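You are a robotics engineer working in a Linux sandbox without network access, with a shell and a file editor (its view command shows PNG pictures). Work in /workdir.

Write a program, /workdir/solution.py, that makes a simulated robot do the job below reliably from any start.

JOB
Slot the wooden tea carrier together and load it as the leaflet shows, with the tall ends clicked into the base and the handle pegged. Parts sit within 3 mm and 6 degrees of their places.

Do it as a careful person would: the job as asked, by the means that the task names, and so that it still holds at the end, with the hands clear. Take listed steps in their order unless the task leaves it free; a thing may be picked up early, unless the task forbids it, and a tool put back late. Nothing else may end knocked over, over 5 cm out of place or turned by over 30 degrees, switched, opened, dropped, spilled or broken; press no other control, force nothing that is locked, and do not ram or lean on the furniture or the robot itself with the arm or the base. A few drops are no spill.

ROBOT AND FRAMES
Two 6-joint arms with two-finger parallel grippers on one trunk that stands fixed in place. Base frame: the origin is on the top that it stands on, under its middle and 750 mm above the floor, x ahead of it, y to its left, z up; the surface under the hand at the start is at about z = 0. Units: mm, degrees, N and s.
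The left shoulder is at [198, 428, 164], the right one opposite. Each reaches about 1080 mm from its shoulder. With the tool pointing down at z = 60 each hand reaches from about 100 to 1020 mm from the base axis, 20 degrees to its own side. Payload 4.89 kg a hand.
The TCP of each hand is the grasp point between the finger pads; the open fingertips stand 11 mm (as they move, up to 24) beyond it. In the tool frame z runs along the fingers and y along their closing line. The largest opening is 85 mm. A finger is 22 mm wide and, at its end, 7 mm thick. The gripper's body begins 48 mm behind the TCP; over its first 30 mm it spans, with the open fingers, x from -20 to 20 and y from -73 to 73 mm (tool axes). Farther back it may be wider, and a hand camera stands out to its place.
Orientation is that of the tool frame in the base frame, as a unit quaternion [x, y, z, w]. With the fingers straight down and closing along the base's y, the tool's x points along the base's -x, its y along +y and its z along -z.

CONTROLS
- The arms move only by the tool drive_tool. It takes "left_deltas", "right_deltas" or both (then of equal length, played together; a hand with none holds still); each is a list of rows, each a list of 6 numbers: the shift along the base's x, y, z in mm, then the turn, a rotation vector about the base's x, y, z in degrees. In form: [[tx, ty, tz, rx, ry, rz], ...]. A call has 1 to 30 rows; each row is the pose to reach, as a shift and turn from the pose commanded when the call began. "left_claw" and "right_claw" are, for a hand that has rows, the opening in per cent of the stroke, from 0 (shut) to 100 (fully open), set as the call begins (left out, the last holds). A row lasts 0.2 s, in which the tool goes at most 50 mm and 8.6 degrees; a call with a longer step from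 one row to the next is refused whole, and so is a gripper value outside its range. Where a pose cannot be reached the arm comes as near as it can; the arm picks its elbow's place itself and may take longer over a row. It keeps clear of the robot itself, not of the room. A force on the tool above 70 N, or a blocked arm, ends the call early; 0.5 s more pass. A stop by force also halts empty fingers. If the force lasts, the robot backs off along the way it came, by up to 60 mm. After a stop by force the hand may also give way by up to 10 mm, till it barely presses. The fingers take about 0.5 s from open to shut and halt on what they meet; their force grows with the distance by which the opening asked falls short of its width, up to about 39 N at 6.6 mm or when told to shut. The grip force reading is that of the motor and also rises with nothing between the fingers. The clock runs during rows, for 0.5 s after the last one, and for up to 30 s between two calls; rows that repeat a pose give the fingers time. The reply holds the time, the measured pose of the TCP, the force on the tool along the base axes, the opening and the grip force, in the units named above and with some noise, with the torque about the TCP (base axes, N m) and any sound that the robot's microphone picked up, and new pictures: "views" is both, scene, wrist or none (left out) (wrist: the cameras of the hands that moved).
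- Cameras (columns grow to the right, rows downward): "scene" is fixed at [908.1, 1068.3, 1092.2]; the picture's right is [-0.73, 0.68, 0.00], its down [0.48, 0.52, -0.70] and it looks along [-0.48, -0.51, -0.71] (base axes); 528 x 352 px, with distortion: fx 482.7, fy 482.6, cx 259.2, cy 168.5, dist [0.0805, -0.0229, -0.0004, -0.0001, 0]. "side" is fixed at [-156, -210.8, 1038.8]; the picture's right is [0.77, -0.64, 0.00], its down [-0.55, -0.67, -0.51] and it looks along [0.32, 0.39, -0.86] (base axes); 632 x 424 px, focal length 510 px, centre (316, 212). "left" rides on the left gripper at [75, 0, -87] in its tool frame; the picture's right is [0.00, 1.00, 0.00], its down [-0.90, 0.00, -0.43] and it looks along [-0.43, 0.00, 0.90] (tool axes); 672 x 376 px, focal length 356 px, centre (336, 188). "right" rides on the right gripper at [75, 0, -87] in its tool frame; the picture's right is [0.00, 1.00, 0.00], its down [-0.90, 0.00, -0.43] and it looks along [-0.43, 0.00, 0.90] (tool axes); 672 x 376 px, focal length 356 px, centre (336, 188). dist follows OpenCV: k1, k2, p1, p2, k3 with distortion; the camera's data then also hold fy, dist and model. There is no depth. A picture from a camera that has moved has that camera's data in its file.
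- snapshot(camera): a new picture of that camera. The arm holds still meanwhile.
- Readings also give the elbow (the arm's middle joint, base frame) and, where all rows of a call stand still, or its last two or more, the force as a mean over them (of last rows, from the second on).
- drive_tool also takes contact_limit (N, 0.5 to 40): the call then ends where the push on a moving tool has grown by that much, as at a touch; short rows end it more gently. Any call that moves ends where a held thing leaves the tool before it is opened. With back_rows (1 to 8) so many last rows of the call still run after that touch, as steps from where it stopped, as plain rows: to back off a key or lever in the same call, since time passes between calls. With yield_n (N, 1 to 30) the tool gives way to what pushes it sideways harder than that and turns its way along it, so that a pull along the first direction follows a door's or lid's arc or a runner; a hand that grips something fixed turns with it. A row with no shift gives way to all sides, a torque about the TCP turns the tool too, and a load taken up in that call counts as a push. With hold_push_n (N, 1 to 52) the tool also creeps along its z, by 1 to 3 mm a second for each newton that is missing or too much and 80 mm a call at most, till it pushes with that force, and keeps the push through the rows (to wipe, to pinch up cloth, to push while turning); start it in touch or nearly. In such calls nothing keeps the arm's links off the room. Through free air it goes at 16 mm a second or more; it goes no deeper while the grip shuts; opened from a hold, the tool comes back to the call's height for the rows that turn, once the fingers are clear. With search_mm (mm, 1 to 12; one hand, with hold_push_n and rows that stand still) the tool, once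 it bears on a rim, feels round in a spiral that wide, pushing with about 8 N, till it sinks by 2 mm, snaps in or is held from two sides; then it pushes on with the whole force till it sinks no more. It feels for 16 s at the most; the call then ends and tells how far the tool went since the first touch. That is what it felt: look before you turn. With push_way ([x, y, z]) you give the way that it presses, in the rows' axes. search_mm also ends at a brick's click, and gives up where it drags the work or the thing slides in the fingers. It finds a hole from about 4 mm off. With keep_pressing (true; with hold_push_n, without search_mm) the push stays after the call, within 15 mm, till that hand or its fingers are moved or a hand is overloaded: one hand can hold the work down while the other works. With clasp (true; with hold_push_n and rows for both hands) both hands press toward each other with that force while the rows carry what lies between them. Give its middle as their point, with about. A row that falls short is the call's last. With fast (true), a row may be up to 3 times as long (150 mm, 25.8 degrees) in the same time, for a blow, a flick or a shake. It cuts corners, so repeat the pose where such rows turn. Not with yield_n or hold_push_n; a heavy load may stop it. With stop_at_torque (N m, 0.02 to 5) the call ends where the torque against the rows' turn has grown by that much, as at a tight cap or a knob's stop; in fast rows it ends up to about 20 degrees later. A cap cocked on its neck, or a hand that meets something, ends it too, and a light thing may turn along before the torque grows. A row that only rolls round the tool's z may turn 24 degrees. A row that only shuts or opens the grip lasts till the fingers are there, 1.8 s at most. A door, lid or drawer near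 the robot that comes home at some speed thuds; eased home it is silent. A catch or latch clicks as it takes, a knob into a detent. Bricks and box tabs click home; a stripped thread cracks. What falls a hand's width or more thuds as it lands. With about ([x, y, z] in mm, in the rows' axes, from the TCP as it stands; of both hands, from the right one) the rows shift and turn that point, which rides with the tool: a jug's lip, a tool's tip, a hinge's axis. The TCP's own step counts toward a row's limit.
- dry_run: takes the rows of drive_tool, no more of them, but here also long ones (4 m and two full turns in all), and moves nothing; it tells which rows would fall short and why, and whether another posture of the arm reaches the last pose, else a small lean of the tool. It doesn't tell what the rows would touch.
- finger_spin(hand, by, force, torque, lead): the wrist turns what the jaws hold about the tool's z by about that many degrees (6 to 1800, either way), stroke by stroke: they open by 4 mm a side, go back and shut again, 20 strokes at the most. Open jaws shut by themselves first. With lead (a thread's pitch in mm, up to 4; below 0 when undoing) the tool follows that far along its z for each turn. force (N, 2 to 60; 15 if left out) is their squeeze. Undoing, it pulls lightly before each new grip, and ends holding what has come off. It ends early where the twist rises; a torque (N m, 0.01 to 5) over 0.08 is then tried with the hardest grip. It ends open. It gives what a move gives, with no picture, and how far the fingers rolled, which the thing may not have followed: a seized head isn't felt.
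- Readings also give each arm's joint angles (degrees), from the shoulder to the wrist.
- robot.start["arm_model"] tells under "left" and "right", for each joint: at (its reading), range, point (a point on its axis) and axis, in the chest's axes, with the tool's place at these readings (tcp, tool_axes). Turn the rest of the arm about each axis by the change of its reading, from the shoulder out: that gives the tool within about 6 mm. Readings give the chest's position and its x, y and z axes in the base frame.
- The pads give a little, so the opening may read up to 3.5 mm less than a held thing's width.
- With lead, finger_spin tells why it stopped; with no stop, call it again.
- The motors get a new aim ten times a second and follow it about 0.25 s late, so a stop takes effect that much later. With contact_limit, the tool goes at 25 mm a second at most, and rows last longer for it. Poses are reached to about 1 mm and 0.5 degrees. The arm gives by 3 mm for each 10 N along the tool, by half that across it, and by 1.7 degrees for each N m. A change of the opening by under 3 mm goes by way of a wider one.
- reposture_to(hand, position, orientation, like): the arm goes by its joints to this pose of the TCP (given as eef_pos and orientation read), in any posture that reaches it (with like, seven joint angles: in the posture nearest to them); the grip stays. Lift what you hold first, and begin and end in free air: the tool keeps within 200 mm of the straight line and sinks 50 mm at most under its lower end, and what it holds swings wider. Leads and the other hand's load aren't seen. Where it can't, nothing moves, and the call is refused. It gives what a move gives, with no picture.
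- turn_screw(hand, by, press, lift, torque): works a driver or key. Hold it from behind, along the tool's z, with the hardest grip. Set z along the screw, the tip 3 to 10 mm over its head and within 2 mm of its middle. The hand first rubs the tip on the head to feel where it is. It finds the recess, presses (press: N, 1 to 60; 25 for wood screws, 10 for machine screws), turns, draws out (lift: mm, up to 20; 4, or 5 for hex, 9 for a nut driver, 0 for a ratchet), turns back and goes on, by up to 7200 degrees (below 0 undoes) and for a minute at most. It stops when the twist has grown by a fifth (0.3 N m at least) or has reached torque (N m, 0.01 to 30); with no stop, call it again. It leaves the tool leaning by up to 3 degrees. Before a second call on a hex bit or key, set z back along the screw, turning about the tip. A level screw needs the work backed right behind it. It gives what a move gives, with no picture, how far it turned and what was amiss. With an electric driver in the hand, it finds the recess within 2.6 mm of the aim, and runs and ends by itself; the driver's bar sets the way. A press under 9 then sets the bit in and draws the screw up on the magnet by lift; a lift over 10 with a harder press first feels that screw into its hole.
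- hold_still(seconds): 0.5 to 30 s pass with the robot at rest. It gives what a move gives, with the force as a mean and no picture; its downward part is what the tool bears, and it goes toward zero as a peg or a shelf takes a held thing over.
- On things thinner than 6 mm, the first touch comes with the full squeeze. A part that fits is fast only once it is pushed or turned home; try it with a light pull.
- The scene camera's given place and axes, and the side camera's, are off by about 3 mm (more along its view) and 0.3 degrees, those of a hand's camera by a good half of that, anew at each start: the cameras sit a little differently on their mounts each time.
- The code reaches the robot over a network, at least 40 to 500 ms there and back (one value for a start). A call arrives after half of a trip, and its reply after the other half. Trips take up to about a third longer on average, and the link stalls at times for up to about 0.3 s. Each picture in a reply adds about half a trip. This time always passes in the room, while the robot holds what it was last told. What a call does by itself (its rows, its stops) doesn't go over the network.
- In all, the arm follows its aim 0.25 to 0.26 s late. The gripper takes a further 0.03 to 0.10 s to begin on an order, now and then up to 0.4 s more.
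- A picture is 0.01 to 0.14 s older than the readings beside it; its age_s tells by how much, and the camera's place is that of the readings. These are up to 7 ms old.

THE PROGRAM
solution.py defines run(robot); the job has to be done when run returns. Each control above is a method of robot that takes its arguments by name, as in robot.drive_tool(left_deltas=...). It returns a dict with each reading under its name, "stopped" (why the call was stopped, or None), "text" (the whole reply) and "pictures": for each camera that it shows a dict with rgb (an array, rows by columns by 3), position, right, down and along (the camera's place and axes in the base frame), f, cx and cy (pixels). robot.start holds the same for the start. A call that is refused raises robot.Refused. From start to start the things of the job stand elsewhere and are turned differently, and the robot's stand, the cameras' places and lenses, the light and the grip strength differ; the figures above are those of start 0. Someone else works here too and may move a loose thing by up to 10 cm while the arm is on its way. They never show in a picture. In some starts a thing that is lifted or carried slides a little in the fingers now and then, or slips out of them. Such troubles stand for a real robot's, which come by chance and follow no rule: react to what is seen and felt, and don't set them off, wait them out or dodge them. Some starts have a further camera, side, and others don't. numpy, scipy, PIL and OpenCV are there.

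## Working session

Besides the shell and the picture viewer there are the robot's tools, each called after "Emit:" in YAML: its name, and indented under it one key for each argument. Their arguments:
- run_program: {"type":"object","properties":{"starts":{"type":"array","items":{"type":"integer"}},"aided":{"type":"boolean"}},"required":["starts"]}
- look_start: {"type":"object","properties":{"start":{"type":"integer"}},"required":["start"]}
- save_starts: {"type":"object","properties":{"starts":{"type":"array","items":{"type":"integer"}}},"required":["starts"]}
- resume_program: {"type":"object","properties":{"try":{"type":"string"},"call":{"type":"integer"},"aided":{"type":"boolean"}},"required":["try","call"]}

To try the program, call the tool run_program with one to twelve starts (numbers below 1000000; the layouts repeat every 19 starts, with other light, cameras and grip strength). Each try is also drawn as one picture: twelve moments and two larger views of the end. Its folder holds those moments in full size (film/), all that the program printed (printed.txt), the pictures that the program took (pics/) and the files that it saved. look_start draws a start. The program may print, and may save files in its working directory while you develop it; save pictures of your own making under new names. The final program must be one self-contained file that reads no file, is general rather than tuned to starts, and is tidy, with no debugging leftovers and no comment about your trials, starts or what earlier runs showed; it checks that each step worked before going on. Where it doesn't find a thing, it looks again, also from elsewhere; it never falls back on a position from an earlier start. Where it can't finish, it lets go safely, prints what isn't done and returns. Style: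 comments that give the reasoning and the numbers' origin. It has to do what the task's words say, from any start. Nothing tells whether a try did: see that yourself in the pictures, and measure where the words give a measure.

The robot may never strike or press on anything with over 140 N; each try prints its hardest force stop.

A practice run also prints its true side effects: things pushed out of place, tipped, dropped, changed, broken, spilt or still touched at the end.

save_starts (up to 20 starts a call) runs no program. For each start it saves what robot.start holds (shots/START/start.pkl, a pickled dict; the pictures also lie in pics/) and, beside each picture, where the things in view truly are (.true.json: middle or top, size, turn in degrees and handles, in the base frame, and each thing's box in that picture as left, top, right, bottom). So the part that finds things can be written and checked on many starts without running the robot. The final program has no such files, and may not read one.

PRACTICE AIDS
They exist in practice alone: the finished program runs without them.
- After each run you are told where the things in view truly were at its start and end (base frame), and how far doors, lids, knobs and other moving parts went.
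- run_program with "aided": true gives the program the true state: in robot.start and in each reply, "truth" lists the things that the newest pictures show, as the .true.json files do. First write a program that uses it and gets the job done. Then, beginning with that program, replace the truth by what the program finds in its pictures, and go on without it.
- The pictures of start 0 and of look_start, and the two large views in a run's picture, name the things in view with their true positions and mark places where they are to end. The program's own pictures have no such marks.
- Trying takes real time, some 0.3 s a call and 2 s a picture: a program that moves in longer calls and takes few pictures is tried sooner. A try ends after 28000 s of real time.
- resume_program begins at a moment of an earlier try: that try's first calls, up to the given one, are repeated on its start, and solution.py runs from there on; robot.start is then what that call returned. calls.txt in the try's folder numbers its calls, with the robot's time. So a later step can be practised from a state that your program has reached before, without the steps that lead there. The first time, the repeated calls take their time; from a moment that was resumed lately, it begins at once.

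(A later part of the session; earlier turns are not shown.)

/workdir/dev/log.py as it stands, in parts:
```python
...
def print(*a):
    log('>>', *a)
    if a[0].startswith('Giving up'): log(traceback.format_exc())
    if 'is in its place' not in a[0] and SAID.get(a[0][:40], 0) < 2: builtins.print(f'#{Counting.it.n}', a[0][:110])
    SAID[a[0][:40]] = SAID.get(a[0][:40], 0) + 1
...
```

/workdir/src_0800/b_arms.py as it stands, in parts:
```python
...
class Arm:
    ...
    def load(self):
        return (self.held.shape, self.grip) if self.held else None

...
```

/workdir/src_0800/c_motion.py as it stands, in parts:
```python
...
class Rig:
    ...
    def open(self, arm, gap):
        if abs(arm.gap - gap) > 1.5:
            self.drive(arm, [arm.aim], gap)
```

```bash
cd /workdir; ls runs/043_start149; head -c 5000 runs/043_start149/calls.txt; ls runs/043_start149/pics | grep png | head -60 | tr '\n' ' '; cat dev/off.py
```

```text
calls.txt
film
film.png
pics
printed.txt
solution.py
1 1.6 s drive_tool
2 3.3 s drive_tool
3 7.6 s drive_tool
4 7.7 s snapshot
5 10.7 s drive_tool
6 10.7 s snapshot
7 17.0 s drive_tool
8 21.7 s drive_tool
9 26.3 s drive_tool
10 30.9 s drive_tool
11 35.4 s drive_tool
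12 40.0 s drive_tool
13 40.1 s snapshot
14 43.0 s drive_tool
15 43.0 s snapshot
16 45.9 s drive_tool
17 45.9 s snapshot
18 49.5 s drive_tool
19 49.6 s snapshot
20 53.6 s drive_tool
21 53.7 s snapshot
22 60.6 s drive_tool
23 64.6 s drive_tool
24 68.3 s drive_tool
25 68.4 s snapshot
26 70.7 s drive_tool
27 70.7 s snapshot
28 76.1 s drive_tool
29 76.1 s snapshot
30 79.9 s drive_tool
31 80.0 s snapshot
32 82.9 s drive_tool
33 87.9 s drive_tool
34 87.9 s snapshot
35 91.3 s drive_tool
36 91.3 s snapshot
37 94.9 s drive_tool
38 94.9 s snapshot
39 106.6 s drive_tool
40 110.1 s drive_tool
41 110.2 s snapshot
42 111.5 s drive_tool
43 111.5 s snapshot
44 112.6 s drive_tool
45 113.6 s drive_tool
46 115.0 s drive_tool
47 116.0 s drive_tool
48 117.2 s drive_tool
49 120.8 s drive_tool
50 123.7 s drive_tool
51 123.8 s snapshot
52 125.1 s drive_tool
53 125.1 s snapshot
54 126.2 s drive_tool
55 127.2 s drive_tool
56 128.1 s drive_tool
57 129.6 s drive_tool
58 130.6 s drive_tool
59 131.8 s drive_tool
60 133.0 s drive_tool
61 137.8 s drive_tool
62 141.4 s drive_tool
63 141.5 s snapshot
64 142.8 s drive_tool
65 142.8 s snapshot
66 143.9 s drive_tool
67 145.4 s drive_tool
68 146.6 s drive_tool
69 147.8 s drive_tool
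70 151.3 s drive_tool
71 154.2 s drive_tool
72 154.3 s snapshot
73 155.5 s drive_tool
74 155.6 s snapshot
75 156.7 s drive_tool
76 157.6 s drive_tool
77 159.2 s drive_tool
78 160.3 s drive_tool
79 161.5 s drive_tool
80 163.6 s drive_tool
81 163.6 s snapshot
82 164.9 s drive_tool
83 164.9 s snapshot
84 166.0 s drive_tool
85 167.0 s drive_tool
86 167.9 s drive_tool
87 171.1 s drive_tool
88 172.1 s drive_tool
89 173.8 s drive_tool
90 175.4 s drive_tool
91 178.9 s drive_tool
92 179.0 s snapshot
93 181.0 s drive_tool
94 182.3 s drive_tool
95 188.3 s drive_tool
96 188.3 s snapshot
97 188.4 s snapshot
98 189.9 s drive_tool
99 190.9 s drive_tool
100 193.5 s drive_tool
101 195.1 s drive_tool
102 196.5 s drive_tool
103 198.2 s drive_tool
104 199.4 s drive_tool
105 201.3 s drive_tool
106 206.6 s drive_tool
107 208.1 s drive_tool
108 208.2 s snapshot
109 210.0 s drive_tool
110 210.1 s snapshot
111 211.2 s drive_tool
112 212.1 s drive_tool
113 213.1 s drive_tool
114 216.3 s drive_tool
115 217.2 s drive_tool
116 219.0 s drive_tool
117 219.9 s drive_tool
118 220.9 s drive_tool
119 221.9 s drive_tool
120 222.8 s drive_tool
121 224.6 s drive_tool
122 225.8 s drive_tool
123 225.8 s snapshot
124 227.6 s drive_tool
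125 231.2 s drive_tool
126 231.2 s snapshot
127 232.5 s drive_tool
128 232.5 s snapshot
129 233.6 s drive_tool
130 234.6 s drive_tool
131 235.5 s drive_tool
132 237.1 s drive_tool
133 238.2 s drive_tool
134 239.3 s drive_tool
135 243.2 s drive_tool
136 246.2 s drive_tool
137 246.2 s snapshot
138 247.5 s drive_tool
139 247.6 s snapshot
140 248.7 s drive_tool
141 249.6 s drive_tool
142 250.6 s drive_tool
143 252.1 s drive_tool
144 253.1 s drive_tool
145 254.4 s drive_tool
146 258.1 s drive_tool
147 262.9 s drive_tool
148 262.9 s snapshot
149 264.2 s drive_tool
150 264.2 s snapshot
151 265.3 s drive_tool
152 266.4 s drive_tool
153 267.4 s drive_tool
154 268.9 s drive_tool
155 269.7 s drive_tool
156 271.0 s drive_tool
157 272.2 s drive_tool
158 275.5 s drive_tool
159 278.5 s drive_tool
160 278.5 s snapshot
161 279.8 s drive_tool
162 279.9 s snapshot
163 281.0 s drive_tool
164 281.9 s drive_tool
165 282.9 s drive_tool
166 284.4 s drive_tool
167 285.4 s drive_tool
168 286.7 s drive_tool
169 293.8 s drive_tool
170 296.9 s drive_tool
171 297.0 s snapshot
172 298.2 s drive_tool
173 298.3 s snapshot
174 299.4 s drive_tool
175 300.9 s drive_tool
176 301.8 s drive_tool
177 303.2 s drive_tool
178 304.5 s drive_tool
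179 307.7 s drive_tool
180 310.6 s drive_tool
181 310.7 s snapshot
182 312.0 s drive_tool
183 312.0 s snapshot
184 313.1 s drive_tool
185 314.1 s drive_tool
186 315.1 s drive_tool
187 316.7 s drive_tool
188 317.8 s drive_tool
189 319.0 s drive_tool
190 320.6 s drive_tool
191 322.4 s drive_tool
192 322.4 s snapshot
193 323.7 s drive_tool
194 323.7 s snapshot
195 324.8 s drive_tool
196 325.8 s drive_tool
197 326.8 s drive_tool
198 328.4 s drive_tool
199 329.4 s drive_tool
200 330.6 s drive_tool
201 336.4 s drive_tool
202 342.7 s drive_tool
203 342.8 s snapshot
204 344.1 s drive_tool
205 344.1 s snapshot
206 345.2 s drive_tool
207 346.2 s drive_tool
208 347.7 s drive_tool
209 348.6 s drive_tool
210 349.9 s drive_tool
211 353.6 s drive_tool
212 356.6 s drive_tool
213 356.6 s snapshot
214 357.9 s drive_tool
215 358.0 s snapshot
216 359.1 s drive_tool
217 360.5 s drive_tool
218 361.4 s drive_tool
219 362.7 s drive_tool
220 369.7 s drive_tool
221 372.8 s drive_tool
222 372.9 s snapshot
223 374.2 s drive_tool
224 374.2 s snapshot
225 375.3 s drive_tool
226 376.3 s drive_tool
227 377.9 s drive_tool
228 379.1 s drive_tool
229 38000_left.png 000_right.png 000_scene.png 000_side.png 005_right.png 007_right.png 017_left.png 020_right.png 022_left.png 025_right.png 027_left.png 033_left.png 035_left.png 038_left.png 040_left.png 044_right.png 047_right.png 050_right.png 054_right.png 056_right.png 066_right.png 068_right.png 080_left.png 082_left.png 091_left.png 093_left.png 101_left.png 103_left.png 113_left.png 118_right.png 119_left.png 131_left.png 134_left.png 148_left.png 151_left.png 153_left.png 164_left.png 166_left.png 176_right.png 178_right.png 189_right.png 191_right.png 201_left.png 203_left.png 212_left.png 214_left.png 223_left.png 225_left.png 235_right.png 237_right.png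 246_right.png 248_right.png 256_left.png 258_left.png 266_left.png 268_left.png 279_left.png 281_left.png 290_right.png 292_right.png "offline access to logged states and dumps: job=state(run,call); obj=undump(run,name)"
import warnings; warnings.simplefilter('ignore')
import os; os.environ['OMP_NUM_THREADS']='1'
exec(open('/workdir/dev/vt.py').read())
import io, re
def _un(run, name):
    n=int(run.split('start')[1]); rb=FakeRobot(n%19)
    g={k:v for k,v in globals().items() if isinstance(v,(type,Shape,Thing))}; g['ROBOT']=rb; g['_Job']=Job
    class U(pickle.Unpickler):
        def persistent_load(s,k): return g[k]
    return U(open(f'/workdir/runs/{run}/{name}.pkl','rb')).load()
def state(run, call): return _un(run,f'state_{call}')[0]
_pics={}
def revive(run, v):
    if run not in _pics: _pics[run]={f[:-5]+'.png':np.array((lambda p:p.get('camera',p))(json.load(open(f)))['position']) for f in glob.glob(f'/workdir/runs/{run}/pics/*.json') if '.true' not in f}
    c=[f for f,p in _pics[run].items() if norm(p-v.position)<0.3]
    num=lambda f:int(f.split('/')[-1].split('_')[0])
    f=min(c,key=lambda f:(round(norm(_pics[run][f]-v.position),2),abs(num(f)-1.06*v.call)))
    v.rgb=cv2.imread(f)[:,:,::-1].copy(); v.light=LINEAR[v.rgb]; v.field=edge_field(v.rgb); v.file=f
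def undump(run, name):
    o=_un(run,name)
    for v in o[2]: revive(run,v)
    return o
def truth_at(run, call): return load(f'/workdir/runs/{run}/truth_{call}.pkl')
def views_of(run, first=0, last=10**6, rig=None):
    "the hand pictures of a run as Views (arm gaps open), by call number"
    n=int(run.split('start')[1]); rb=FakeRobot(n%19); rig=rig or Rig(rb); views={}
    for a in rig.arms: a.tool=moved(a.tool,(420-a.tool[2,3])*Z); a.q=a.solve(a.tool)[0]
    for f in sorted(glob.glob(f'/workdir/runs/{run}/pics/*.png')):
        k=int(f.split('/')[-1].split('_')[0])
        if k==0 or k>last: continue
        arm=[a for a in rig.arms if a.name in f.split('/')[-1]][0]
        p=dict(rb.start['pictures'][arm.name]); p.update(pic_of(f))
        arm.tool=camera_pose(p)@inv(arm.lens); arm.q=arm.solve(arm.tool)[0]
        if k>=first: views[k]=View(arm,rig.other(arm),p)
    return rig,views
```

Emit:
save_starts:
  starts: [149,184]

```text
shots/149: start.pkl, pics/000_scene.true.json, pics/000_right.true.json, pics/000_left.true.json, pics/000_side.true.json
shots/184: start.pkl, pics/000_scene.true.json, pics/000_right.true.json, pics/000_left.true.json, pics/000_side.true.json
```

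```bash
cd /workdir; cat > x/m1.py <<'E'
import cv2, numpy as np
d='runs/043_start149/pics/'
names=['047_right','050_right','056_right','068_right','082_left','093_left','153_left','178_right','302_right']
ims=[]
for n in names:
    im=cv2.imread(d+n+'.png'); im=np.clip((im/255.)**0.7*255,0,255).astype('uint8'); cv2.putText(im,n,(5,20),0,0.7,(0,255,255),2); ims.append(im)
cv2.imwrite('x/m1.png',np.vstack([np.hstack(ims[i:i+3]) for i in (0,3,6)]))
E
python3 x/m1.py; cat src/f_eyes.py
```

```text
# ---------------------------------------------------------------------------------------------
# Looking about
# ---------------------------------------------------------------------------------------------

CAMERA_TILT = 25.5  # of a hand camera's view against the fingers
SURVEY_HEIGHT = 520.0  # 1.5 mm a pixel, so that a peg's head is 10 pixels wide
UPRIGHT = 8.0  # a thing that seems tilted by less is taken to stand straight


class Eyes:
    """Takes the cameras where they can see, and keeps the things' poses up to date."""

    def __init__(self, rig):
        self.rig, self.robot = rig, rig.robot
        self.spots = np.array([(x, y, 30.0) for x in range(-90, 671, 40) for y in range(-590, 811, 40)])

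    def look(self, arm):
        picture = self.rig.listen(self.robot.snapshot(camera=arm.name))["pictures"][arm.name]
        arm.tool = moved(camera_pose(picture) @ inv(arm.lens), arm.level * Z)  # the newest reading
        if arm.held:
            arm.held.pose = arm.tool @ arm.grip
        return View(arm, self.rig.other(arm), picture)

    def vantages(self, arm, points, distances, downs, heading, subject, runs):
        """Yields (cost, arm, tool pose) from which the arm's camera sees the points, the best first.

        The camera stands at one of the distances, looks down at one of the angles, and as nearly
        along one of the headings as it can. `runs` are what the other arm has to do meanwhile.
        """
        rig, other, middle = self.rig, self.rig.other(arm), points.mean(0)
        tools, costs = [], []
        for yaw, (i, down), (j, distance) in itertools.product(
                range(0, 360, 15), enumerate(downs), enumerate(distances)):
            # The fingers hang into the picture, so the subject goes 8 degrees below its middle.
            tool = tool_at(0, 0, 0, yaw, 98 - down - CAMERA_TILT)
            eye = middle - distance * pose(yaw=yaw, pitch=down)[:3, 0]
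            tools.append(moved(tool, eye - (tool @ arm.lens)[:3, 3]))
            askew = min((abs(wrap(yaw - wanted)) for wanted in heading), default=0)
            costs.append(6 * i + 4 * j + (askew * np.cos(np.radians(down)) / 10) ** 2)
        angles = arm.solve(tools)
        costs = np.array(costs) + 0.04 * norm(angles - arm.q) + (60 if arm.held else 0)
        picture = self.robot.start["pictures"][arm.name]
        things = [thing for thing in rig.things if thing not in subject]
        partner = None if other.held else rig.post(other)  # an empty arm can be sent away
        clear, found = runs and rig.clear_of(other, runs), []
        for k in np.argsort(costs)[:np.isfinite(costs).sum()]:
            while found and found[0][0] <= costs[k]:
                cost, best = heapq.heappop(found)
                yield cost, arm, tools[best]
            if rig.slack(arm, angles[k], partner=partner)[0] < 3:
                continue
            sight = Sight(arm, other, tools[k], angles[k], picture)
            if not other.held:
                sight.hands.pop()
            hidden = 1 - sight.sees(points, things).mean()
            if hidden < 0.7 and (not runs or clear(angles[k])):
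                heapq.heappush(found, (costs[k] + 100 * hidden, k))
        yield from ((cost, arm, tools[k]) for cost, k in sorted(found))

    def view_of(self, arms, points, distances, downs, heading=(), subject=(), runs=()):
        """A picture of the points by whichever of the arms sees them best, in a list that is
        empty if none can."""
        options = [self.vantages(arm, points, distances, downs, heading, subject, runs) for arm in arms]
        for _, arm, tool in itertools.islice(heapq.merge(*options, key=lambda option: option[0]), 6):
            try:
                self.rig.travel(arm, tool, alone=bool(self.rig.other(arm).held))
            except NoWay:
                continue
            return [self.look(arm)]
        return []

    def next_survey_view(self, earlier, region=TABLE):
        """Takes the picture that adds the most to the earlier ones of a region of the table."""
        rig, options = self.rig, []
        low, high = np.transpose(region)
        spots = self.spots[np.all((self.spots[:, :2] > low) & (self.spots[:, :2] < high), 1)]
        wanted = np.ones(len(spots))
        for view in earlier:
            near = np.minimum(600 / norm(spots - view.camera[:3, 3]), 1) ** 4
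            wanted *= 1 - 0.7 * near * view.sees(spots, KEEP_OUT)
        # A shoulder that turns outward sweeps low over the table, where the tall ends may stand.
        wary = not any(thing.shape is TALL_END for thing in rig.things)
        for arm in rig.arms:
            tools = []
            for x, y, yaw, down in itertools.product(range(50, 501, 150), range(-550, 751, 130),
                                                     range(0, 360, 30), (90, 70)):
                tool = tool_at(0, 0, 0, yaw, 98 - down - CAMERA_TILT)
                tools.append(moved(tool, (x, y, SURVEY_HEIGHT) - (tool @ arm.lens)[:3, 3]))
            angles = arm.solve(tools)
            picture = self.robot.start["pictures"][arm.name]
            sight = Sight(arm, rig.other(arm), arm.tool, arm.q, picture)
            for tool, q in zip(tools, angles):
                if q[0] > (-45 if wary else -120):
                    sight.mount = tool @ arm.lens
                    worth = wanted * np.minimum(600 / norm(spots - sight.mount[:3, 3]), 1) ** 4
                    worth *= sight.inside(sight.project(spots), 15) / (1 + norm(q - arm.q) / 1000)
                    worth *= min([1] + [0.2 + norm(view.mount[:3, 3] - sight.mount[:3, 3]) / 300
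                                        for view in earlier])
                    options.append((worth.sum(), worth, arm, tool, q))
        options.sort(key=lambda option: -option[0])
        tried = []
        for most, worth, arm, tool, q in options[:400]:
            if tried and 0.8 * most < max(option[0] for option in tried):
                break
            if rig.slack(arm, q)[0] > 0:
                sight = Sight(arm, rig.other(arm), tool, q, self.robot.start["pictures"][arm.name])
                tried.append((worth[sight.sees(spots, KEEP_OUT)].sum(), arm, tool))
        tried.sort(key=lambda option: -option[0])
        for alone, (_, arm, tool) in itertools.product((True, False), tried[:8]):
            try:
                rig.travel(arm, tool, alone=alone)
            except NoWay:
                continue
            return self.look(arm)
        raise Trouble("no hand can get a further view of the table")

    def calibrate(self, base):
        """Measures how each camera sits on its mount, and each arm's height error.

        The base is the gauge: it must come out the same from above and from two sides, and flat
        on the table.
        """
        rig = self.rig
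        corners = apply(base.pose, [(x, y, BASE_TOP) for x in (-134, 0, 134) for y in (-98, 0, 98)])
        for arm in rig.arms:
            toward = np.degrees(np.arctan2(*(base.middle - arm.hub)[1::-1]))
            views = []
            for downs, turn in (((85, 75), 0), ((52, 62, 72), -65), ((52, 62, 72), 65)):
                views += self.view_of([arm], corners, (320, 370, 430), downs, [toward + turn], [base])
            if not views:
                raise Trouble(f"the {arm.name} hand can get no view of the base")
            body = Body([base], [5, 5, 3, 0.3, 0.3, 2])
            scan(views[:1], body, rig.things, [9, 9, 0, 0, 0, 3])
            fit(views, [body], rig.things, [Mount(views)], (4, 2, 1, 0.5, 0.5))
            if support(views, [base], rig.things) < PRESENT:
                raise Trouble("the base is not where it was seen")
            arm.eye, arm.level = views[0].correction, -base.pose[2, 3]
            arm.tool, arm.aim = moved(arm.tool, arm.level * Z), moved(arm.aim, arm.level * Z)
            base.pose = pose(*base.pose[:2, 3], 0, yaw_of(base.pose))

    def survey(self):
        """Finds all that is on the table, large things first so that they mask the small."""
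        rig = self.rig
        for arm in rig.arms:
            rig.line(arm, moved(arm.tool, (420 - arm.tool[2, 3]) * Z))
        rig.things = [Thing(Shape("leaflet's side", [block(400, 800, -700, 900, 0, 280)]), HERE)]
        views, leaflet = [], None
        while len(views) < 7 or leaflet is None:
            if len(views) == 14:
                raise Trouble("the leaflet is nowhere to be seen")
            views.append(self.next_survey_view(views))
            leaflet = find_leaflet(views) if len(views) >= 7 else None
        rig.things = [leaflet]
        for kit in KITS[:2]:
            self.find(kit, views)
        self.calibrate(rig.things[1])
        for view in views:
            view.mount, view.correction = moved(view.mount, view.arm.level * Z), view.arm.eye
        for kit in KITS[2:]:
            bar = [thing for thing in rig.things if thing.shape is BAR]
            self.find(kit, views, around([bar[0].middle], 150) if kit.shape is BAR_RACK else TABLE)
        centre = [thing for thing in rig.things if thing.shape is CENTRE]
        find_lengthwise(views, Body(centre), rig.things, 21)  # its slot is 40 mm too long

    def find(self, kit, views, region=TABLE, tries=8):
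        """Adds the things of a kit that are not yet known. Doubtful ones get a closer look, and
        while one is missing the region is viewed from further places."""
        rig, doubted = self.rig, []
        for _ in range(tries):
            for score, group in sightings(views, KEEP_OUT + rig.things, kit, region) if views else ():
                if score < DOUBTFUL or overlaps(group[0], rig.things + doubted):
                    continue
                if score > SURE or self.closer_look(group):
                    rig.things += group
                    if sum(thing.shape is kit.shape for thing in rig.things) >= kit.number:
                        return group
                else:
                    doubted.append(group[0])
            views.append(self.next_survey_view(views, region))
        raise Trouble(f"a {kit.shape.name} is nowhere to be seen")

    def find_again(self, group, near, hints):
        """Finds things that were moved or dropped: in the region `near`, else anywhere. The hints
        are poses in which a dropped thing would be partly hidden."""
        first, views = group[0], []
        with self.rig.imagining(without=group):
            for region, count in ((near, 3), (near, 2), (TABLE, 5), (TABLE, 4)):
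                for _ in range(count):
                    with self.rig.imagining(besides=[] if first.fallen else group):
                        views.append(self.next_survey_view(views, region))
                    if self.find_standing(group, views, region):
                        return
                if len(group) == 1 and self.find_fallen(first, views, region, hints):
                    return
        raise Trouble(f"the {first.name} is nowhere to be seen")

    def find_standing(self, group, views, region):
        first = group[0]
        kit = next((kit for kit in KITS if kit.shape is first.shape), None)
        if kit is None or first.fallen and first.shape is not PEG:  # a peg is best told by its colour
            return False
        if len(group) > 1:
            kit = Kit([(thing.shape, inv(first.pose) @ thing.pose) for thing in group], kit.heights, 360)
        for score, found in sightings(views, KEEP_OUT + self.rig.things, kit, region)[:1]:
            if score > SURE or score > DOUBTFUL and self.closer_look(found):
                for thing, twin in zip(group, found):
                    thing.pose, thing.fallen = twin.pose, twin.fallen
                return True
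        return False

    def find_fallen(self, thing, views, region, hints):
        """Looks for a thing that may lie any way up, and makes sure of it from three sides. Its
        slope and height show best in views across its length."""
        rig, things, believed, close = self.rig, KEEP_OUT + self.rig.things, thing.pose, []
        if fit_fallen(views, thing, things, region, hints, rig.random) > DOUBTFUL:
            length = yaw_of(thing.pose @ pose(pitch=90 * thing.shape.round))
            with rig.imagining(besides=[thing]):
                for turn, downs in ((90, (50, 60, 70)), (270, (60, 50, 70)), (35, (45, 55, 70))):
                    close += self.close_view([thing], downs, [length + turn])
            views += close
        if not close or fit_fallen(close if len(close) > 2 else views, thing, things, around([thing.middle], 40),
                                   [thing.pose, *hints], rig.random) < PRESENT:
            thing.pose = believed
            return False
        thing.pose = canonical(thing.shape, thing.pose)
        thing.fallen = tilt_of(thing.pose) > UPRIGHT or thing.pose[2, 3] > 4
        if not thing.fallen:
            thing.pose = pose(*thing.pose[:2, 3], 0, yaw_of(thing.pose))
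        return True

    def close_view(self, group, downs, heading=()):
        """A list with a picture of the things' tops by whichever hand sees them best."""
        corners = [apply(thing.pose, thing.shape.box) for thing in group]
        points = np.vstack([some[np.argsort(-some[:, 2])[:4]] for some in corners])
        shape = group[0].shape
        distances = (240, 300, 400) if shape is PEG else (300, 350, 420) if shape.round else (400, 460)
        return self.view_of(self.rig.arms, points, distances, downs, heading, group)

    def closer_look(self, group):
        with self.rig.imagining(besides=group):
            views = self.close_view(group, (70, 85, 55))
        return bool(views) and self.confirm(group, views)

    def locate(self, arm, group):
        """Fits things to a picture from where the hand is, else to one from a better place.
        Returns whether the hands have stayed where they were."""
        if self.confirm(group, [self.look(arm)]):
            return True
        if not self.closer_look(group):
            raise Missing(group)
        return False

    def confirm(self, group, views, reach=9.0):
        """Fits things that stand on the table as one, near where they are believed to be.
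        Returns whether they are there; if not, the belief stays."""
        things, before = self.rig.things, [thing.pose for thing in group]
        first = group[0]
        swing = 3 if not first.shape.round else 12 if tilt_of(first.pose) > 20 else 0
        if (fit_on_table(views, group, things, reach, swing) > PRESENT
                and right_colour(views, first, things)):
            return True
        for thing, old in zip(group, before):
            thing.pose = old
        return False
```

View /workdir/x/m1.png

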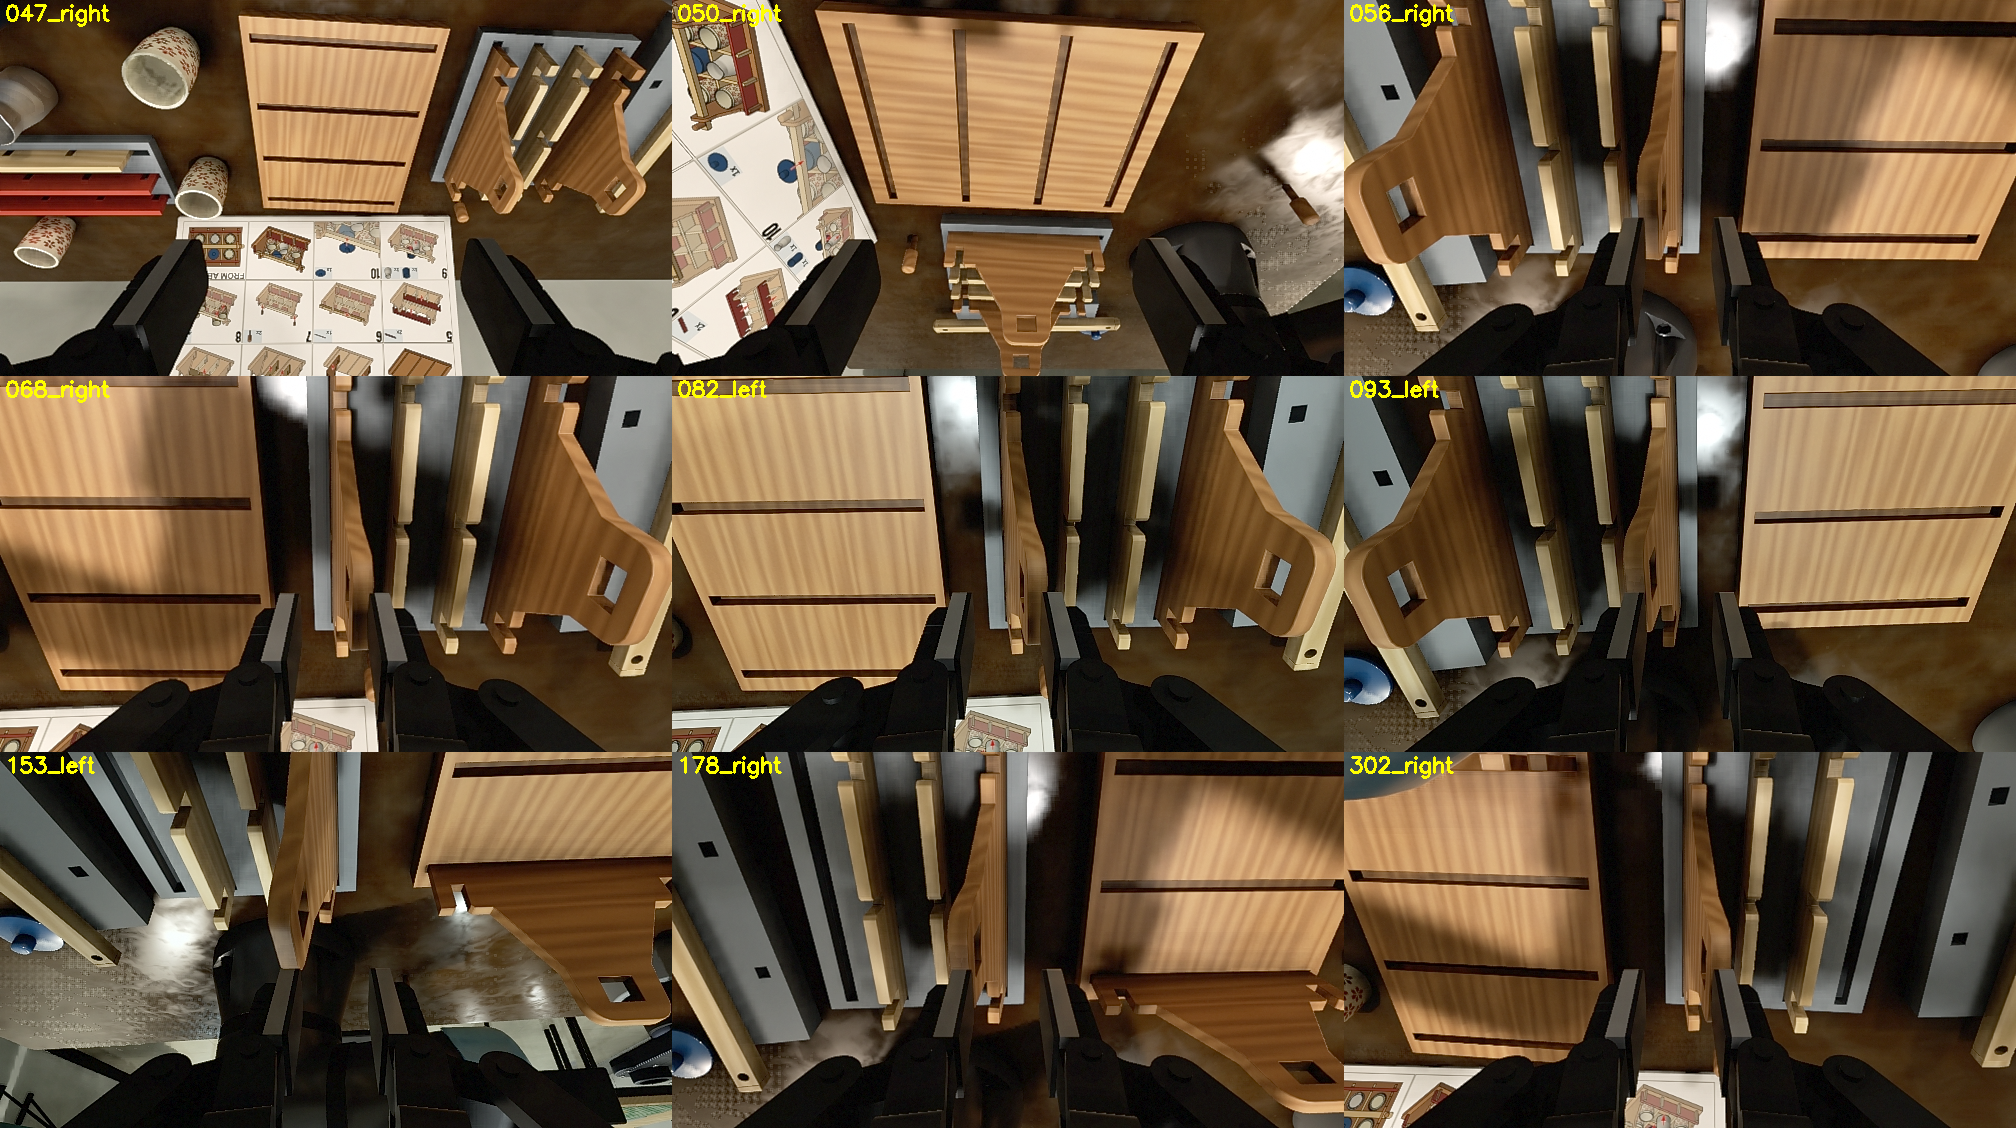

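```bash
cd /workdir; python3 -c "
import json
for f in ['scene','side']:
    t=json.load(open('shots/149/pics/000_%s.true.json'%f))
    t=t if isinstance(t,list) else t.get('things',t)
    for o in t:
        s=json.dumps(o)
        if any(k in s for k in ('rack','tall','end','base')): print(f,s[:260])
"; sed -n 1,140p src/e_find.py
```

```text
scene {"name": "grooved base", "centre": [302.0, 202.0, 9.0], "size": [268.0, 196.0, 18.0], "yaw": 177.0, "tilt": 0, "foot_top_z": [0.0, 18.0], "box": [170, 152, 253, 219]}
side {"name": "grooved base", "centre": [302.0, 202.0, 9.0], "size": [268.0, 196.0, 18.0], "yaw": 177.0, "tilt": 0, "foot_top_z": [0.0, 18.0], "box": [215, 200, 314, 256]}


# ---------------------------------------------------------------------------------------------
# Finding things anywhere on the table
# ---------------------------------------------------------------------------------------------

TABLE = (-100.0, 740.0), (-640.0, 920.0)  # x and y of the part that is searched
# Edges agree by 0.5 to 0.9 where a thing is, by 0.3 if it is far and dim, and by 0.45 at the
# most where another thing mimics it from afar.
DOUBTFUL, PRESENT, SURE = 0.25, 0.38, 0.55

# Colours as ranges of log(red / blue) and log(red / green), wide enough for the cameras' casts.
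TINTS = {CUP: ((-0.2, 0.6), (-0.2, 0.2)), CREAMER: ((-0.25, 0.9), (-0.2, 0.4)),
         POT: ((-2, -0.15), (-1, 0)), LID: ((-2, -0.3), (-1, -0.1)),
         PEG: ((0.3, 1.6), (0.1, 0.7)), RAIL: ((0.3, 2), (0.42, 2)), TALL_END: ((0.4, 2), (0.2, 0.9)),
         **dict.fromkeys((CROSS, CENTRE, BAR), ((0.12, 1.1), (-0.02, 0.4)))}


def tinted(shape, colours):
    """Which of the colours a thing may have."""
    levels = np.log(colours + 14.0)
    tints, (low, high) = levels[..., :1] - levels[..., [2, 1]], np.transpose(TINTS[shape])
    return np.all((tints > low) & (tints < high), -1)


def ring_points(radius, z):
    return [(radius * np.cos(a), radius * np.sin(a), z) for a in np.arange(12) * np.pi / 6]


SKINS = {CUP: ring_points(26, 68), CREAMER: ring_points(21, 74), POT: ring_points(25, 58),
         LID: ring_points(18, 8), PEG: ring_points(2, 40), RAIL: beads((-100, 0, 41), (100, 0, 41), 20)}


def right_colour(views, thing, things):
    """Whether a thing has its colour in most of the views that show it."""
    if thing.shape not in SKINS:
        return True
    points, right = apply(thing.pose, SKINS[thing.shape]), []
    for view in views:
        seen = view.sees(points, [other for other in things if other is not thing])
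        columns, rows = np.round(view.project(points[seen])).astype(int).T
        right += list(tinted(thing.shape, view.rgb[rows, columns]))
    return len(right) > 0 and np.mean(right) > 0.4


class Chart:
    """The views redrawn on the table's grid as if all in them lay at one height. What truly
    lies at that height falls on the same cells in all of them."""

    def __init__(self, views, things, height, region, cell=2.0):
        self.cell = cell
        self.xs, self.ys = (np.arange(low, high, cell) for low, high in region)
        points = np.stack(np.meshgrid(self.xs, self.ys, [height]), -1)[:, :, 0]
        self.edges = np.zeros(points.shape[:2], np.complex64)
        self.count = np.zeros(points.shape[:2], np.float32)
        self.warmth = np.zeros(points.shape[:2], np.float32)  # red above blue, as of bare wood
        for view in views:
            coarse = points[2::5, 2::5]
            seen = view.sees(coarse.reshape(-1, 3), things).reshape(coarse.shape[:2])
            seen = cv2.resize(seen.astype(np.float32), points.shape[1::-1]) > 0.7
            if seen.any():
                box = ndimage.find_objects(seen.astype(int))[0]
                rgb = cv2.remap(view.rgb, view.project(points[box]).astype(np.float32), None,
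                                cv2.INTER_LINEAR, borderMode=cv2.BORDER_REPLICATE)
                self.edges[box] += seen[box] * (edge_field(rgb) @ (1, 1j))
                self.warmth[box] += seen[box] * (rgb[..., 0].astype(float) - rgb[..., 2])
                self.count[box] += seen[box]

    def agreement(self, points, tangents):
        """For a pattern of edges put down at each cell: the summed agreement, and the count."""
        cells = np.round(points[:, :2] / self.cell).astype(int)
        reach = np.abs(cells).max()
        kernel = np.zeros((2 * reach + 1, 2 * reach + 1), np.complex64)
        kernel[cells[:, 1] + reach, cells[:, 0] + reach] = -(tangents[:, :2] @ (1, 1j)) ** 2

        def spread(values, weights):
            return cv2.filter2D(np.ascontiguousarray(values), -1, np.ascontiguousarray(weights),
                                borderType=cv2.BORDER_CONSTANT)

        return np.array([spread(self.edges.real, kernel.real) + spread(self.edges.imag, kernel.imag),
                         spread(self.count, np.abs(kernel))])

    def peaks(self, scores, least, yaws=0):
        """Poses on the table where the scores are highest for 12 mm around, the best first."""
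        tops = (scores == ndimage.maximum_filter(scores, int(24 / self.cell))) & (scores > least)
        rows, columns = np.argwhere(tops)[np.argsort(-scores[tops])[:80]].T
        yaws = np.broadcast_to(yaws, scores.shape)[rows, columns]
        return [pose(x, y, 0, yaw) for x, y, yaw in zip(self.xs[columns], self.ys[rows], yaws)]


class Kit:
    """Things that stand together, as (shape, pose in the first one's frame); the heights of
    their clearest edges, and the turn after which they look the same."""

    def __init__(self, members, heights, period=0, number=1):
        self.members, self.heights, self.period, self.number = members, heights, period, number
        self.shape = members[0][0]

    def at(self, frame):
        group = [Thing(shape, frame @ offset) for shape, offset in self.members]
        for thing in group:
            thing.group, thing.fallen = group, tilt_of(frame) > 45
        return group

    def pattern(self, height):
        """Points and tangents of the level top edges at one height, but for those of filled slots."""
        group, rows = self.at(HERE), []
        for thing in group:
            s = thing.shape.samples
            points = apply(thing.pose, s[:, :3])
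            free = gaps_to([other for other in group if other is not thing], np.insert(points, 3, 0, 1)[:, None]) > 3
            top = (np.maximum(s[:, 8], s[:, 11]) > 0.9) & (np.abs(points[:, 2] - height) < 1.5)
            rows.append(np.c_[points, s[:, 3:6] @ thing.pose[:3, :3].T][free & top])
        return np.hsplit(np.vstack(rows), 2)


HERE = np.eye(4)
KITS = [Kit([(BASE, HERE)], [18], 180),
        Kit([(END_RACK, HERE)] + [(TALL_END if abs(y) > 20 else CROSS, pose(0, y, RACK_FLOOR))
                                  for y in END_SLOTS], [18, 57], 180),
        Kit([(RAIL_RACK, HERE)] + [(CENTRE if y < 0 else RAIL, pose(0, y, RACK_FLOOR))
                                   for y in RAIL_SLOTS], [18, 47], 360),
        Kit([(BAR, pose(z=BAR_REST))], [38], 180), Kit([(BAR_RACK, HERE)], [24], 180),
        Kit([(CUP, HERE)], [68], number=4), Kit([(POT, HERE)], [58]), Kit([(LID, HERE)], [10, 26]),
        Kit([(CREAMER, HERE)], [74]), Kit([(PEG, HERE)], [], number=2)]
LYING = pose(z=7, pitch=90) @ pose(z=-36)  # a peg on its side, about the middle of its head


def edge_guesses(views, things, kit, region):
    """A list, in a list, of the poses at which a kit's top edges agree best with the charts."""
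    layers = [(Chart(views, things, height, region, 3.5 if kit.period else 2.0), *kit.pattern(height))
              for height in kit.heights]
    chart = layers[0][0]
    best, best_yaw = np.full(chart.count.shape, -1.0), np.zeros(chart.count.shape)
    for yaw in np.arange(0, min(kit.period, 180) or 1, 3.0):
        turn = pose(yaw=yaw)
        total, count = sum(layer.agreement(apply(turn, points), apply(turn, tangents))
                           for layer, points, tangents in layers)
        scores = total / (count + 0.5 * sum(len(points) for _, points, _ in layers))
        best_yaw[scores > best] = yaw
```

```bash
cd /workdir; cat src/d_vision.py | sed -n 120,285p; grep -n "def fit_on_table" -A22 src/e_find.py; grep -n "END_RACK\|END_SLOTS\|RACK_FLOOR" src/a_geometry.py; cat dev/vt.py | head -60
```

```text
    ahead = view.project(found[:, :3] + found[:, 3:6]) - pixels
    scale = view.f / norm(found[:, :3] - view.camera[:3, 3])
    keep = norm(ahead) > 0.25 * scale  # not seen end-on
    return found[keep, :3], found[keep, 3:6], found[keep, 6]


def picture_normals(view, points, tangents):
    pixels = view.project(points)
    return pixels, unit(view.project(points + tangents) - pixels)[..., ::-1] * (1, -1)


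class Body:
    """Things that move as one in a fit. `spread` is how far they may be off: shifts and turns
    in the axes of `frame`. Riders move along, but their edges do not count."""

    def __init__(self, members, spread=(1,) * 6, frame=None, riders=()):
        self.members, self.spread = members, np.maximum(spread, 1e-3)
        # Rebuilt from six numbers, since rounding errors in a rotation would grow from fit to fit.
        self.frame = self.prior = twist(untwist(members[0].pose if frame is None else frame))
        self.offsets = {thing: twist(untwist(inv(self.frame) @ thing.pose)) for thing in (*members, *riders)}

    def shift(self, step):
        self.place(self.frame @ twist(step))

    def place(self, frame):
        self.frame = frame
        for thing, offset in self.offsets.items():
            thing.pose = frame @ offset


def levelled(group):
    """The body of the carrier or of a rack, set flat on the table. In a fit it may rise by
    about 1 mm, as the arms' readings are off by that much from place to place."""
    loose = [thing for thing in group if thing.shape.round or thing.shape is BAR]
    body = Body([thing for thing in group if thing not in loose], [4, 4, 1, 0.1, 0.1, 2], riders=loose)
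    body.prior = pose(*body.frame[:2, 3], 0, yaw_of(body.frame))
    body.place(body.prior)
    return body


class Mount:
    """Views whose cameras move as one in a fit, by about so many mm and degrees."""

    def __init__(self, views, shift=2.0, turn=0.35):  # what mounts and readings are off by
        self.views, self.spread = views, np.repeat([shift, turn], 3)
        self.frame = self.prior = np.eye(4)

    def shift(self, step):
        self.frame = self.frame @ twist(step)
        for view in self.views:
            view.correction = view.correction @ twist(step)


def mounts_for(views, arm):
    """Lets each view shift by itself, so that it tells only how things stand to each other. The
    views of `arm` stay nearly as they are: they tie the things to that arm's readings."""
    return [Mount([view], 0.2, 0.05) if view.arm is arm else Mount([view]) for view in views]


def fit(views, bodies, things, mounts=(), doubt=(2.0, 1.0, 0.5)):
    """Moves the bodies and the mounts until the bodies' edges lie on those in the views. `doubt`
    is how many pixels the edges may be off, round by round."""
    movers = [*bodies, *mounts]
    spread = np.concatenate([mover.spread for mover in movers])
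    for blur in doubt:
        sightings = []
        for body, view in itertools.product(bodies, views):
            points, tangents, edges = edges_in(view, body.members, things)
            if len(points):
                pixels, normals = picture_normals(view, points, tangents)
                offsets, strengths = view.edge_peaks(pixels, normals, np.ceil(2.5 * blur + 0.5))
                sightings.append((body, view, apply(inv(body.frame), points), normals,
                                  np.sum(pixels * normals, 1)[:, None] + offsets,
                                  strengths ** 2 / (strengths ** 2 + 0.04 ** 2) * (strengths + 0.1),
                                  crowded(pixels, normals, edges)))
        for _ in range(6):
            off = np.concatenate([untwist(inv(mover.prior) @ mover.frame) for mover in movers])
            normal, right = np.diag(spread ** -2.0), -off / spread ** 2
            for body, view, local, normals, peaks, strengths, crowd in sightings:
                to_camera = inv(view.camera) @ body.frame
                seen = apply(to_camera, local)
                pixels = view.centre + view.f * seen[:, :2] / seen[:, 2:]
                misses = peaks - np.sum(pixels * normals, 1)[:, None]
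                likely = strengths * np.exp(-0.5 * (misses / blur) ** 2)
                miss = np.take_along_axis(misses, likely.argmax(1)[:, None], 1)[:, 0]
                weight = likely.max(1) / (likely.max(1) + 0.05) * np.where(crowd, 0.15, 1) / (0.3 + blur) ** 2
                slope = view.f / seen[:, 2:] * np.c_[normals, -np.sum(normals * seen[:, :2], 1) / seen[:, 2]]
                in_body = slope @ to_camera[:3, :3]
                rows = np.zeros((len(miss), len(movers), 6))
                rows[:, movers.index(body)] = np.c_[in_body, np.radians(np.cross(local, in_body))]
                for mount in mounts:
                    if view in mount.views:
                        rows[:, movers.index(mount)] = -np.c_[slope, np.radians(np.cross(seen, slope))]
                rows = rows.reshape(len(miss), -1)
                normal += rows.T * weight @ rows
                right += rows.T @ (weight * miss)
            for mover, step in zip(movers, np.linalg.solve(normal, right).reshape(-1, 6)):
                mover.shift(step)


def crowded(pixels, normals, edges):
    """Which edge points have another edge running beside them, too near to tell the two apart."""
    first, second = cKDTree(pixels).query_pairs(7, output_type="ndarray").T
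    beside = ((edges[first] != edges[second]) & (np.abs(np.sum(normals[first] * normals[second], 1)) > 0.95)
              & (np.abs(np.sum((pixels[first] - pixels[second]) * normals[first], 1)) < 2.2)
              & (np.abs(np.sum((pixels[first] - pixels[second]) * normals[first], 1)) > 0.5))
    return np.isin(np.arange(len(pixels)), np.r_[first[beside], second[beside]])


def agreement(view, points, tangents, changes, shown=True):
    """How well the picture's edges run along the given ones after each of the pose changes:
    the sum over the points that are shown and in the picture, from -1 to 1 each, and their number."""
    sums, counts = np.zeros((2, len(changes)))
    shown = np.broadcast_to(shown, (len(changes), len(points)))
    to_camera = (inv(view.camera) @ changes).astype(np.float32)
    points, tangents = np.c_[points, np.ones(len(points))].T.astype(np.float32), tangents.T.astype(np.float32)
    for start in range(0, len(changes), 2000):
        part = np.s_[start:start + 2000]
        p, t = to_camera[part, :3] @ points, to_camera[part, :3, :3] @ tangents
        depth = np.maximum(p[:, 2], 1e-3)
        u, v = p[:, 0] / depth, p[:, 1] / depth
        du, dv = t[:, 0] - u * t[:, 2], t[:, 1] - v * t[:, 2]
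        u, v = (np.float32(c) + np.float32(view.f) * w for c, w in zip(view.centre, (u, v)))
        found = cv2.remap(view.field, u, v, cv2.INTER_LINEAR)
        seen = shown[part] & (u > 0) & (u < view.size[0] - 1) & (v > 0) & (v < view.size[1] - 1)
        sums[part] = np.sum(seen * (found[..., 0] * (dv * dv - du * du) - found[..., 1] * 2 * du * dv)
                            / (du * du + dv * dv + 1e-6), 1)
        counts[part] = np.sum(seen, 1)
    return sums, counts


def grid_of(ranges, steps):
    """Pose changes on a grid: six half-ranges and steps, for shifts and turns."""
    axes = [np.arange(-(r // s), r // s + 0.5) * s if r else [0.0] for r, s in zip(ranges, steps)]
    return twist(np.stack(np.meshgrid(*axes, indexing="ij"), -1).reshape(-1, 6))


def scan(views, body, things, ranges, pixels=1.5):
    """Puts the body at the pose on a grid where its edges agree best, so that a fit does not
    settle on a neighbouring edge."""
    middle = body.members[0].middle
    step = pixels * min(norm(view.camera[:3, 3] - middle) / view.f for view in views)
    lever = max(norm(t.middle - body.frame[:3, 3]) + 0.7 * t.shape.radius for t in body.members)
    changes = grid_of(ranges, [step] * 3 + [np.degrees(step / lever)] * 3)
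    frames = body.frame @ changes
    total = np.zeros((2, len(frames)))
    for view in views:
        points, tangents, _ = edges_in(view, body.members, things)
        if len(points):
            few = np.s_[::1 + len(points) // 160]
            total += agreement(view.blurred(pixels / 2), points[few], tangents[few], frames @ inv(body.frame))
    # Long edges agree as well after a shift along them, so of near equals the nearer one wins.
    scores = total[0] / (total[1] + 10) - 0.03 * norm(changes[:, :3, 3]) / max(*ranges[:3], 1)
    body.place(frames[scores.argmax()])
    body.prior = body.frame


def support(views, members, things, but_along=(0, 0, 0)):
    """The mean agreement of the members' edges with the views where they now stand; it tends
    to 0 where few of them are in sight. Edges along one direction can be left out."""
    total = np.zeros(2)
    for view in views:
        points, tangents, _ = edges_in(view, members, things)
        if len(points):
            total += np.ravel(agreement(view, points, tangents, np.eye(4)[None], np.abs(tangents @ but_along) < 0.9))
    return total[0] / (total[1] + 8)
188:def fit_on_table(views, group, things, reach, swing):
189-    """Fits things that stand or lie on the table as one, within `reach` mm and `swing` degrees
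190-    of their poses, and returns how well their edges then agree."""
191-    first = group[0]
192-    frame = pose(*(apply(first.pose, (0, 0, 36)) if first.shape is PEG else first.middle)[:2])
193-    spout = first.shape is CREAMER and not swing
194-    body = Body(group, [4, 4, 0, 0, 0, 10 if swing or spout else 0], frame)
195-    scan(views, body, things, [reach, reach, 0, 0, 0, swing])
196-    if spout:
197-        find_spout(views, body, things)
198-    if first.shape is BAR:
199-        find_lengthwise(views, body, things)
200-    fit(views, [body], things)
201-    return support(views, group, things)
202-
203-
204-def sightings(views, things, kit, region=TABLE):
205-    """(agreement, things) for the places among the known things where a kit seems to stand,
206-    the likeliest first."""
207-    found = []
208-    for guesses in edge_guesses(views, things, kit, region) if kit.heights else peg_guesses(views, things, region):
209-        free = (guess for guess in guesses if not overlaps(kit.at(guess)[0], things))
210-        for guess in itertools.islice(free, kit.number + (1 if kit.period else 3)):
273:RACK_FLOOR, BAR_REST = 5.0, 24.0  # where boards stand in their racks and the bar lies on its own
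274:END_SLOTS, RAIL_SLOTS = (-60, -20, 20, 60), (-40, 0, 40)
384:END_RACK = rack("end rack", 99, 77, 18, END_SLOTS, 92.5)
import sys, glob, pickle, time
src=''.join(open(f).read() for f in sorted(glob.glob('/workdir/src/*.py')))
exec(src)
np.set_printoptions(precision=2, suppress=True, linewidth=170)
def load(f): return pickle.load(open(f,'rb'))
class FakeRobot:
    def __init__(s,n=0): s.start=load(f'/workdir/shots/{n}/start.pkl')
    class Refused(Exception): pass
def view_of(f, rig):
    d=load(f); rig.read(d['read']); p=d['pic']
    arm=min(rig.arms,key=lambda a:norm(a.tool[:3,3]-p['position']))
    arm.tool=moved(camera_pose(p)@inv(arm.lens),arm.level*Z)
    return View(arm,rig.other(arm),p)
SH={'grooved base':BASE,'tall end':TALL_END,'cross board':CROSS,'centre board':CENTRE,'side rail':RAIL,'handle bar':BAR,'locking peg':PEG,'flowered tea cup':CUP,'steel creamer':CREAMER,'blue sugar pot':POT,'blue pot lid':LID}
def draw(view, members, things=(), s=2, crop=None, gain=1.0):
    im=(255*(view.rgb[:,:,::-1]/255.)**(1/gain)).astype(np.uint8)
    im=cv2.resize(im,None,fx=s,fy=s,interpolation=cv2.INTER_CUBIC)
    P,T,E=edges_in(view,list(members),things)
    uv=(view.project(P)+.5)*s-.5
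    for p in uv: cv2.circle(im,tuple(np.round(p*8).astype(int)),6,(0,255,0),-1,cv2.LINE_AA,3)
    if crop is not None and len(uv):
        a=np.maximum(uv.min(0)-crop*s,0).astype(int); b=(uv.max(0)+crop*s).astype(int); im=im[a[1]:b[1],a[0]:b[0]]
    return np.ascontiguousarray(im[::-1,::-1])
def sheet(ims,name,width=1600):
    rows=[];row=[];w=0
    for i in ims:
        if row and w+i.shape[1]>width: rows.append(row);row=[];w=0
        row.append(i);w+=i.shape[1]+3
    rows.append(row)
    rows=[np.hstack([np.pad(i,((0,max(j.shape[0] for j in r)-i.shape[0]+3),(0,3),(0,0))) for i in r]) for r in rows]
    W=max(r.shape[1] for r in rows)
    cv2.imwrite(f'/workdir/v/{name}.png',np.vstack([np.pad(r,((0,0),(0,W-r.shape[1]),(0,0))) for r in rows]))
def pp(T): return np.r_[T[:3,3],Rotation.from_matrix(T[:3,:3]).as_euler('ZYX',degrees=True)]
exec(open('/workdir/dev/truth.py').read())
def pic_of(png):
    p=json.load(open(png[:-4]+'.json')); p=p.get('camera',p); p={k:np.array(v) if isinstance(v,list) else v for k,v in p.items()}
    p['rgb']=cv2.imread(png)[:,:,::-1].copy(); return p
def survey_of(n):
    d=sorted(glob.glob(f'/workdir/runs/007_start{n}')+glob.glob(f'/workdir/runs/010_start{n}'))[-1]
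    rb=FakeRobot(n); rig=Rig(rb); views=[]
    for a in rig.arms: a.tool=moved(a.tool,(420-a.tool[2,3])*Z); a.q=a.solve(a.tool)[0]
    for f in sorted(glob.glob(d+'/pics/*.png')):
        if '/000_' in f: continue
        arm=[a for a in rig.arms if a.name in f.split('/')[-1]][0]
        p=dict(rb.start['pictures'][arm.name]); p.update(pic_of(f))
        arm.tool=camera_pose(p)@inv(arm.lens); arm.q=arm.solve(arm.tool)[0]
        views.append(View(arm,rig.other(arm),p))
    return rig,views
def layout(n):
    "the things of a layout, from the survey's finds"
    KN={k.shape.name:k for k in KITS}; things=[]
    for name,T in load(f'/workdir/shots/{n}/found.pkl'):
        if name=='creamer': T=[t for t in kit_from_truth(truth_of(n)) if t.shape is CREAMER][0].pose
        things+=[Thing(LEAFLET,T)] if name=='leaflet' else KN[name].at(T)
    return things
```

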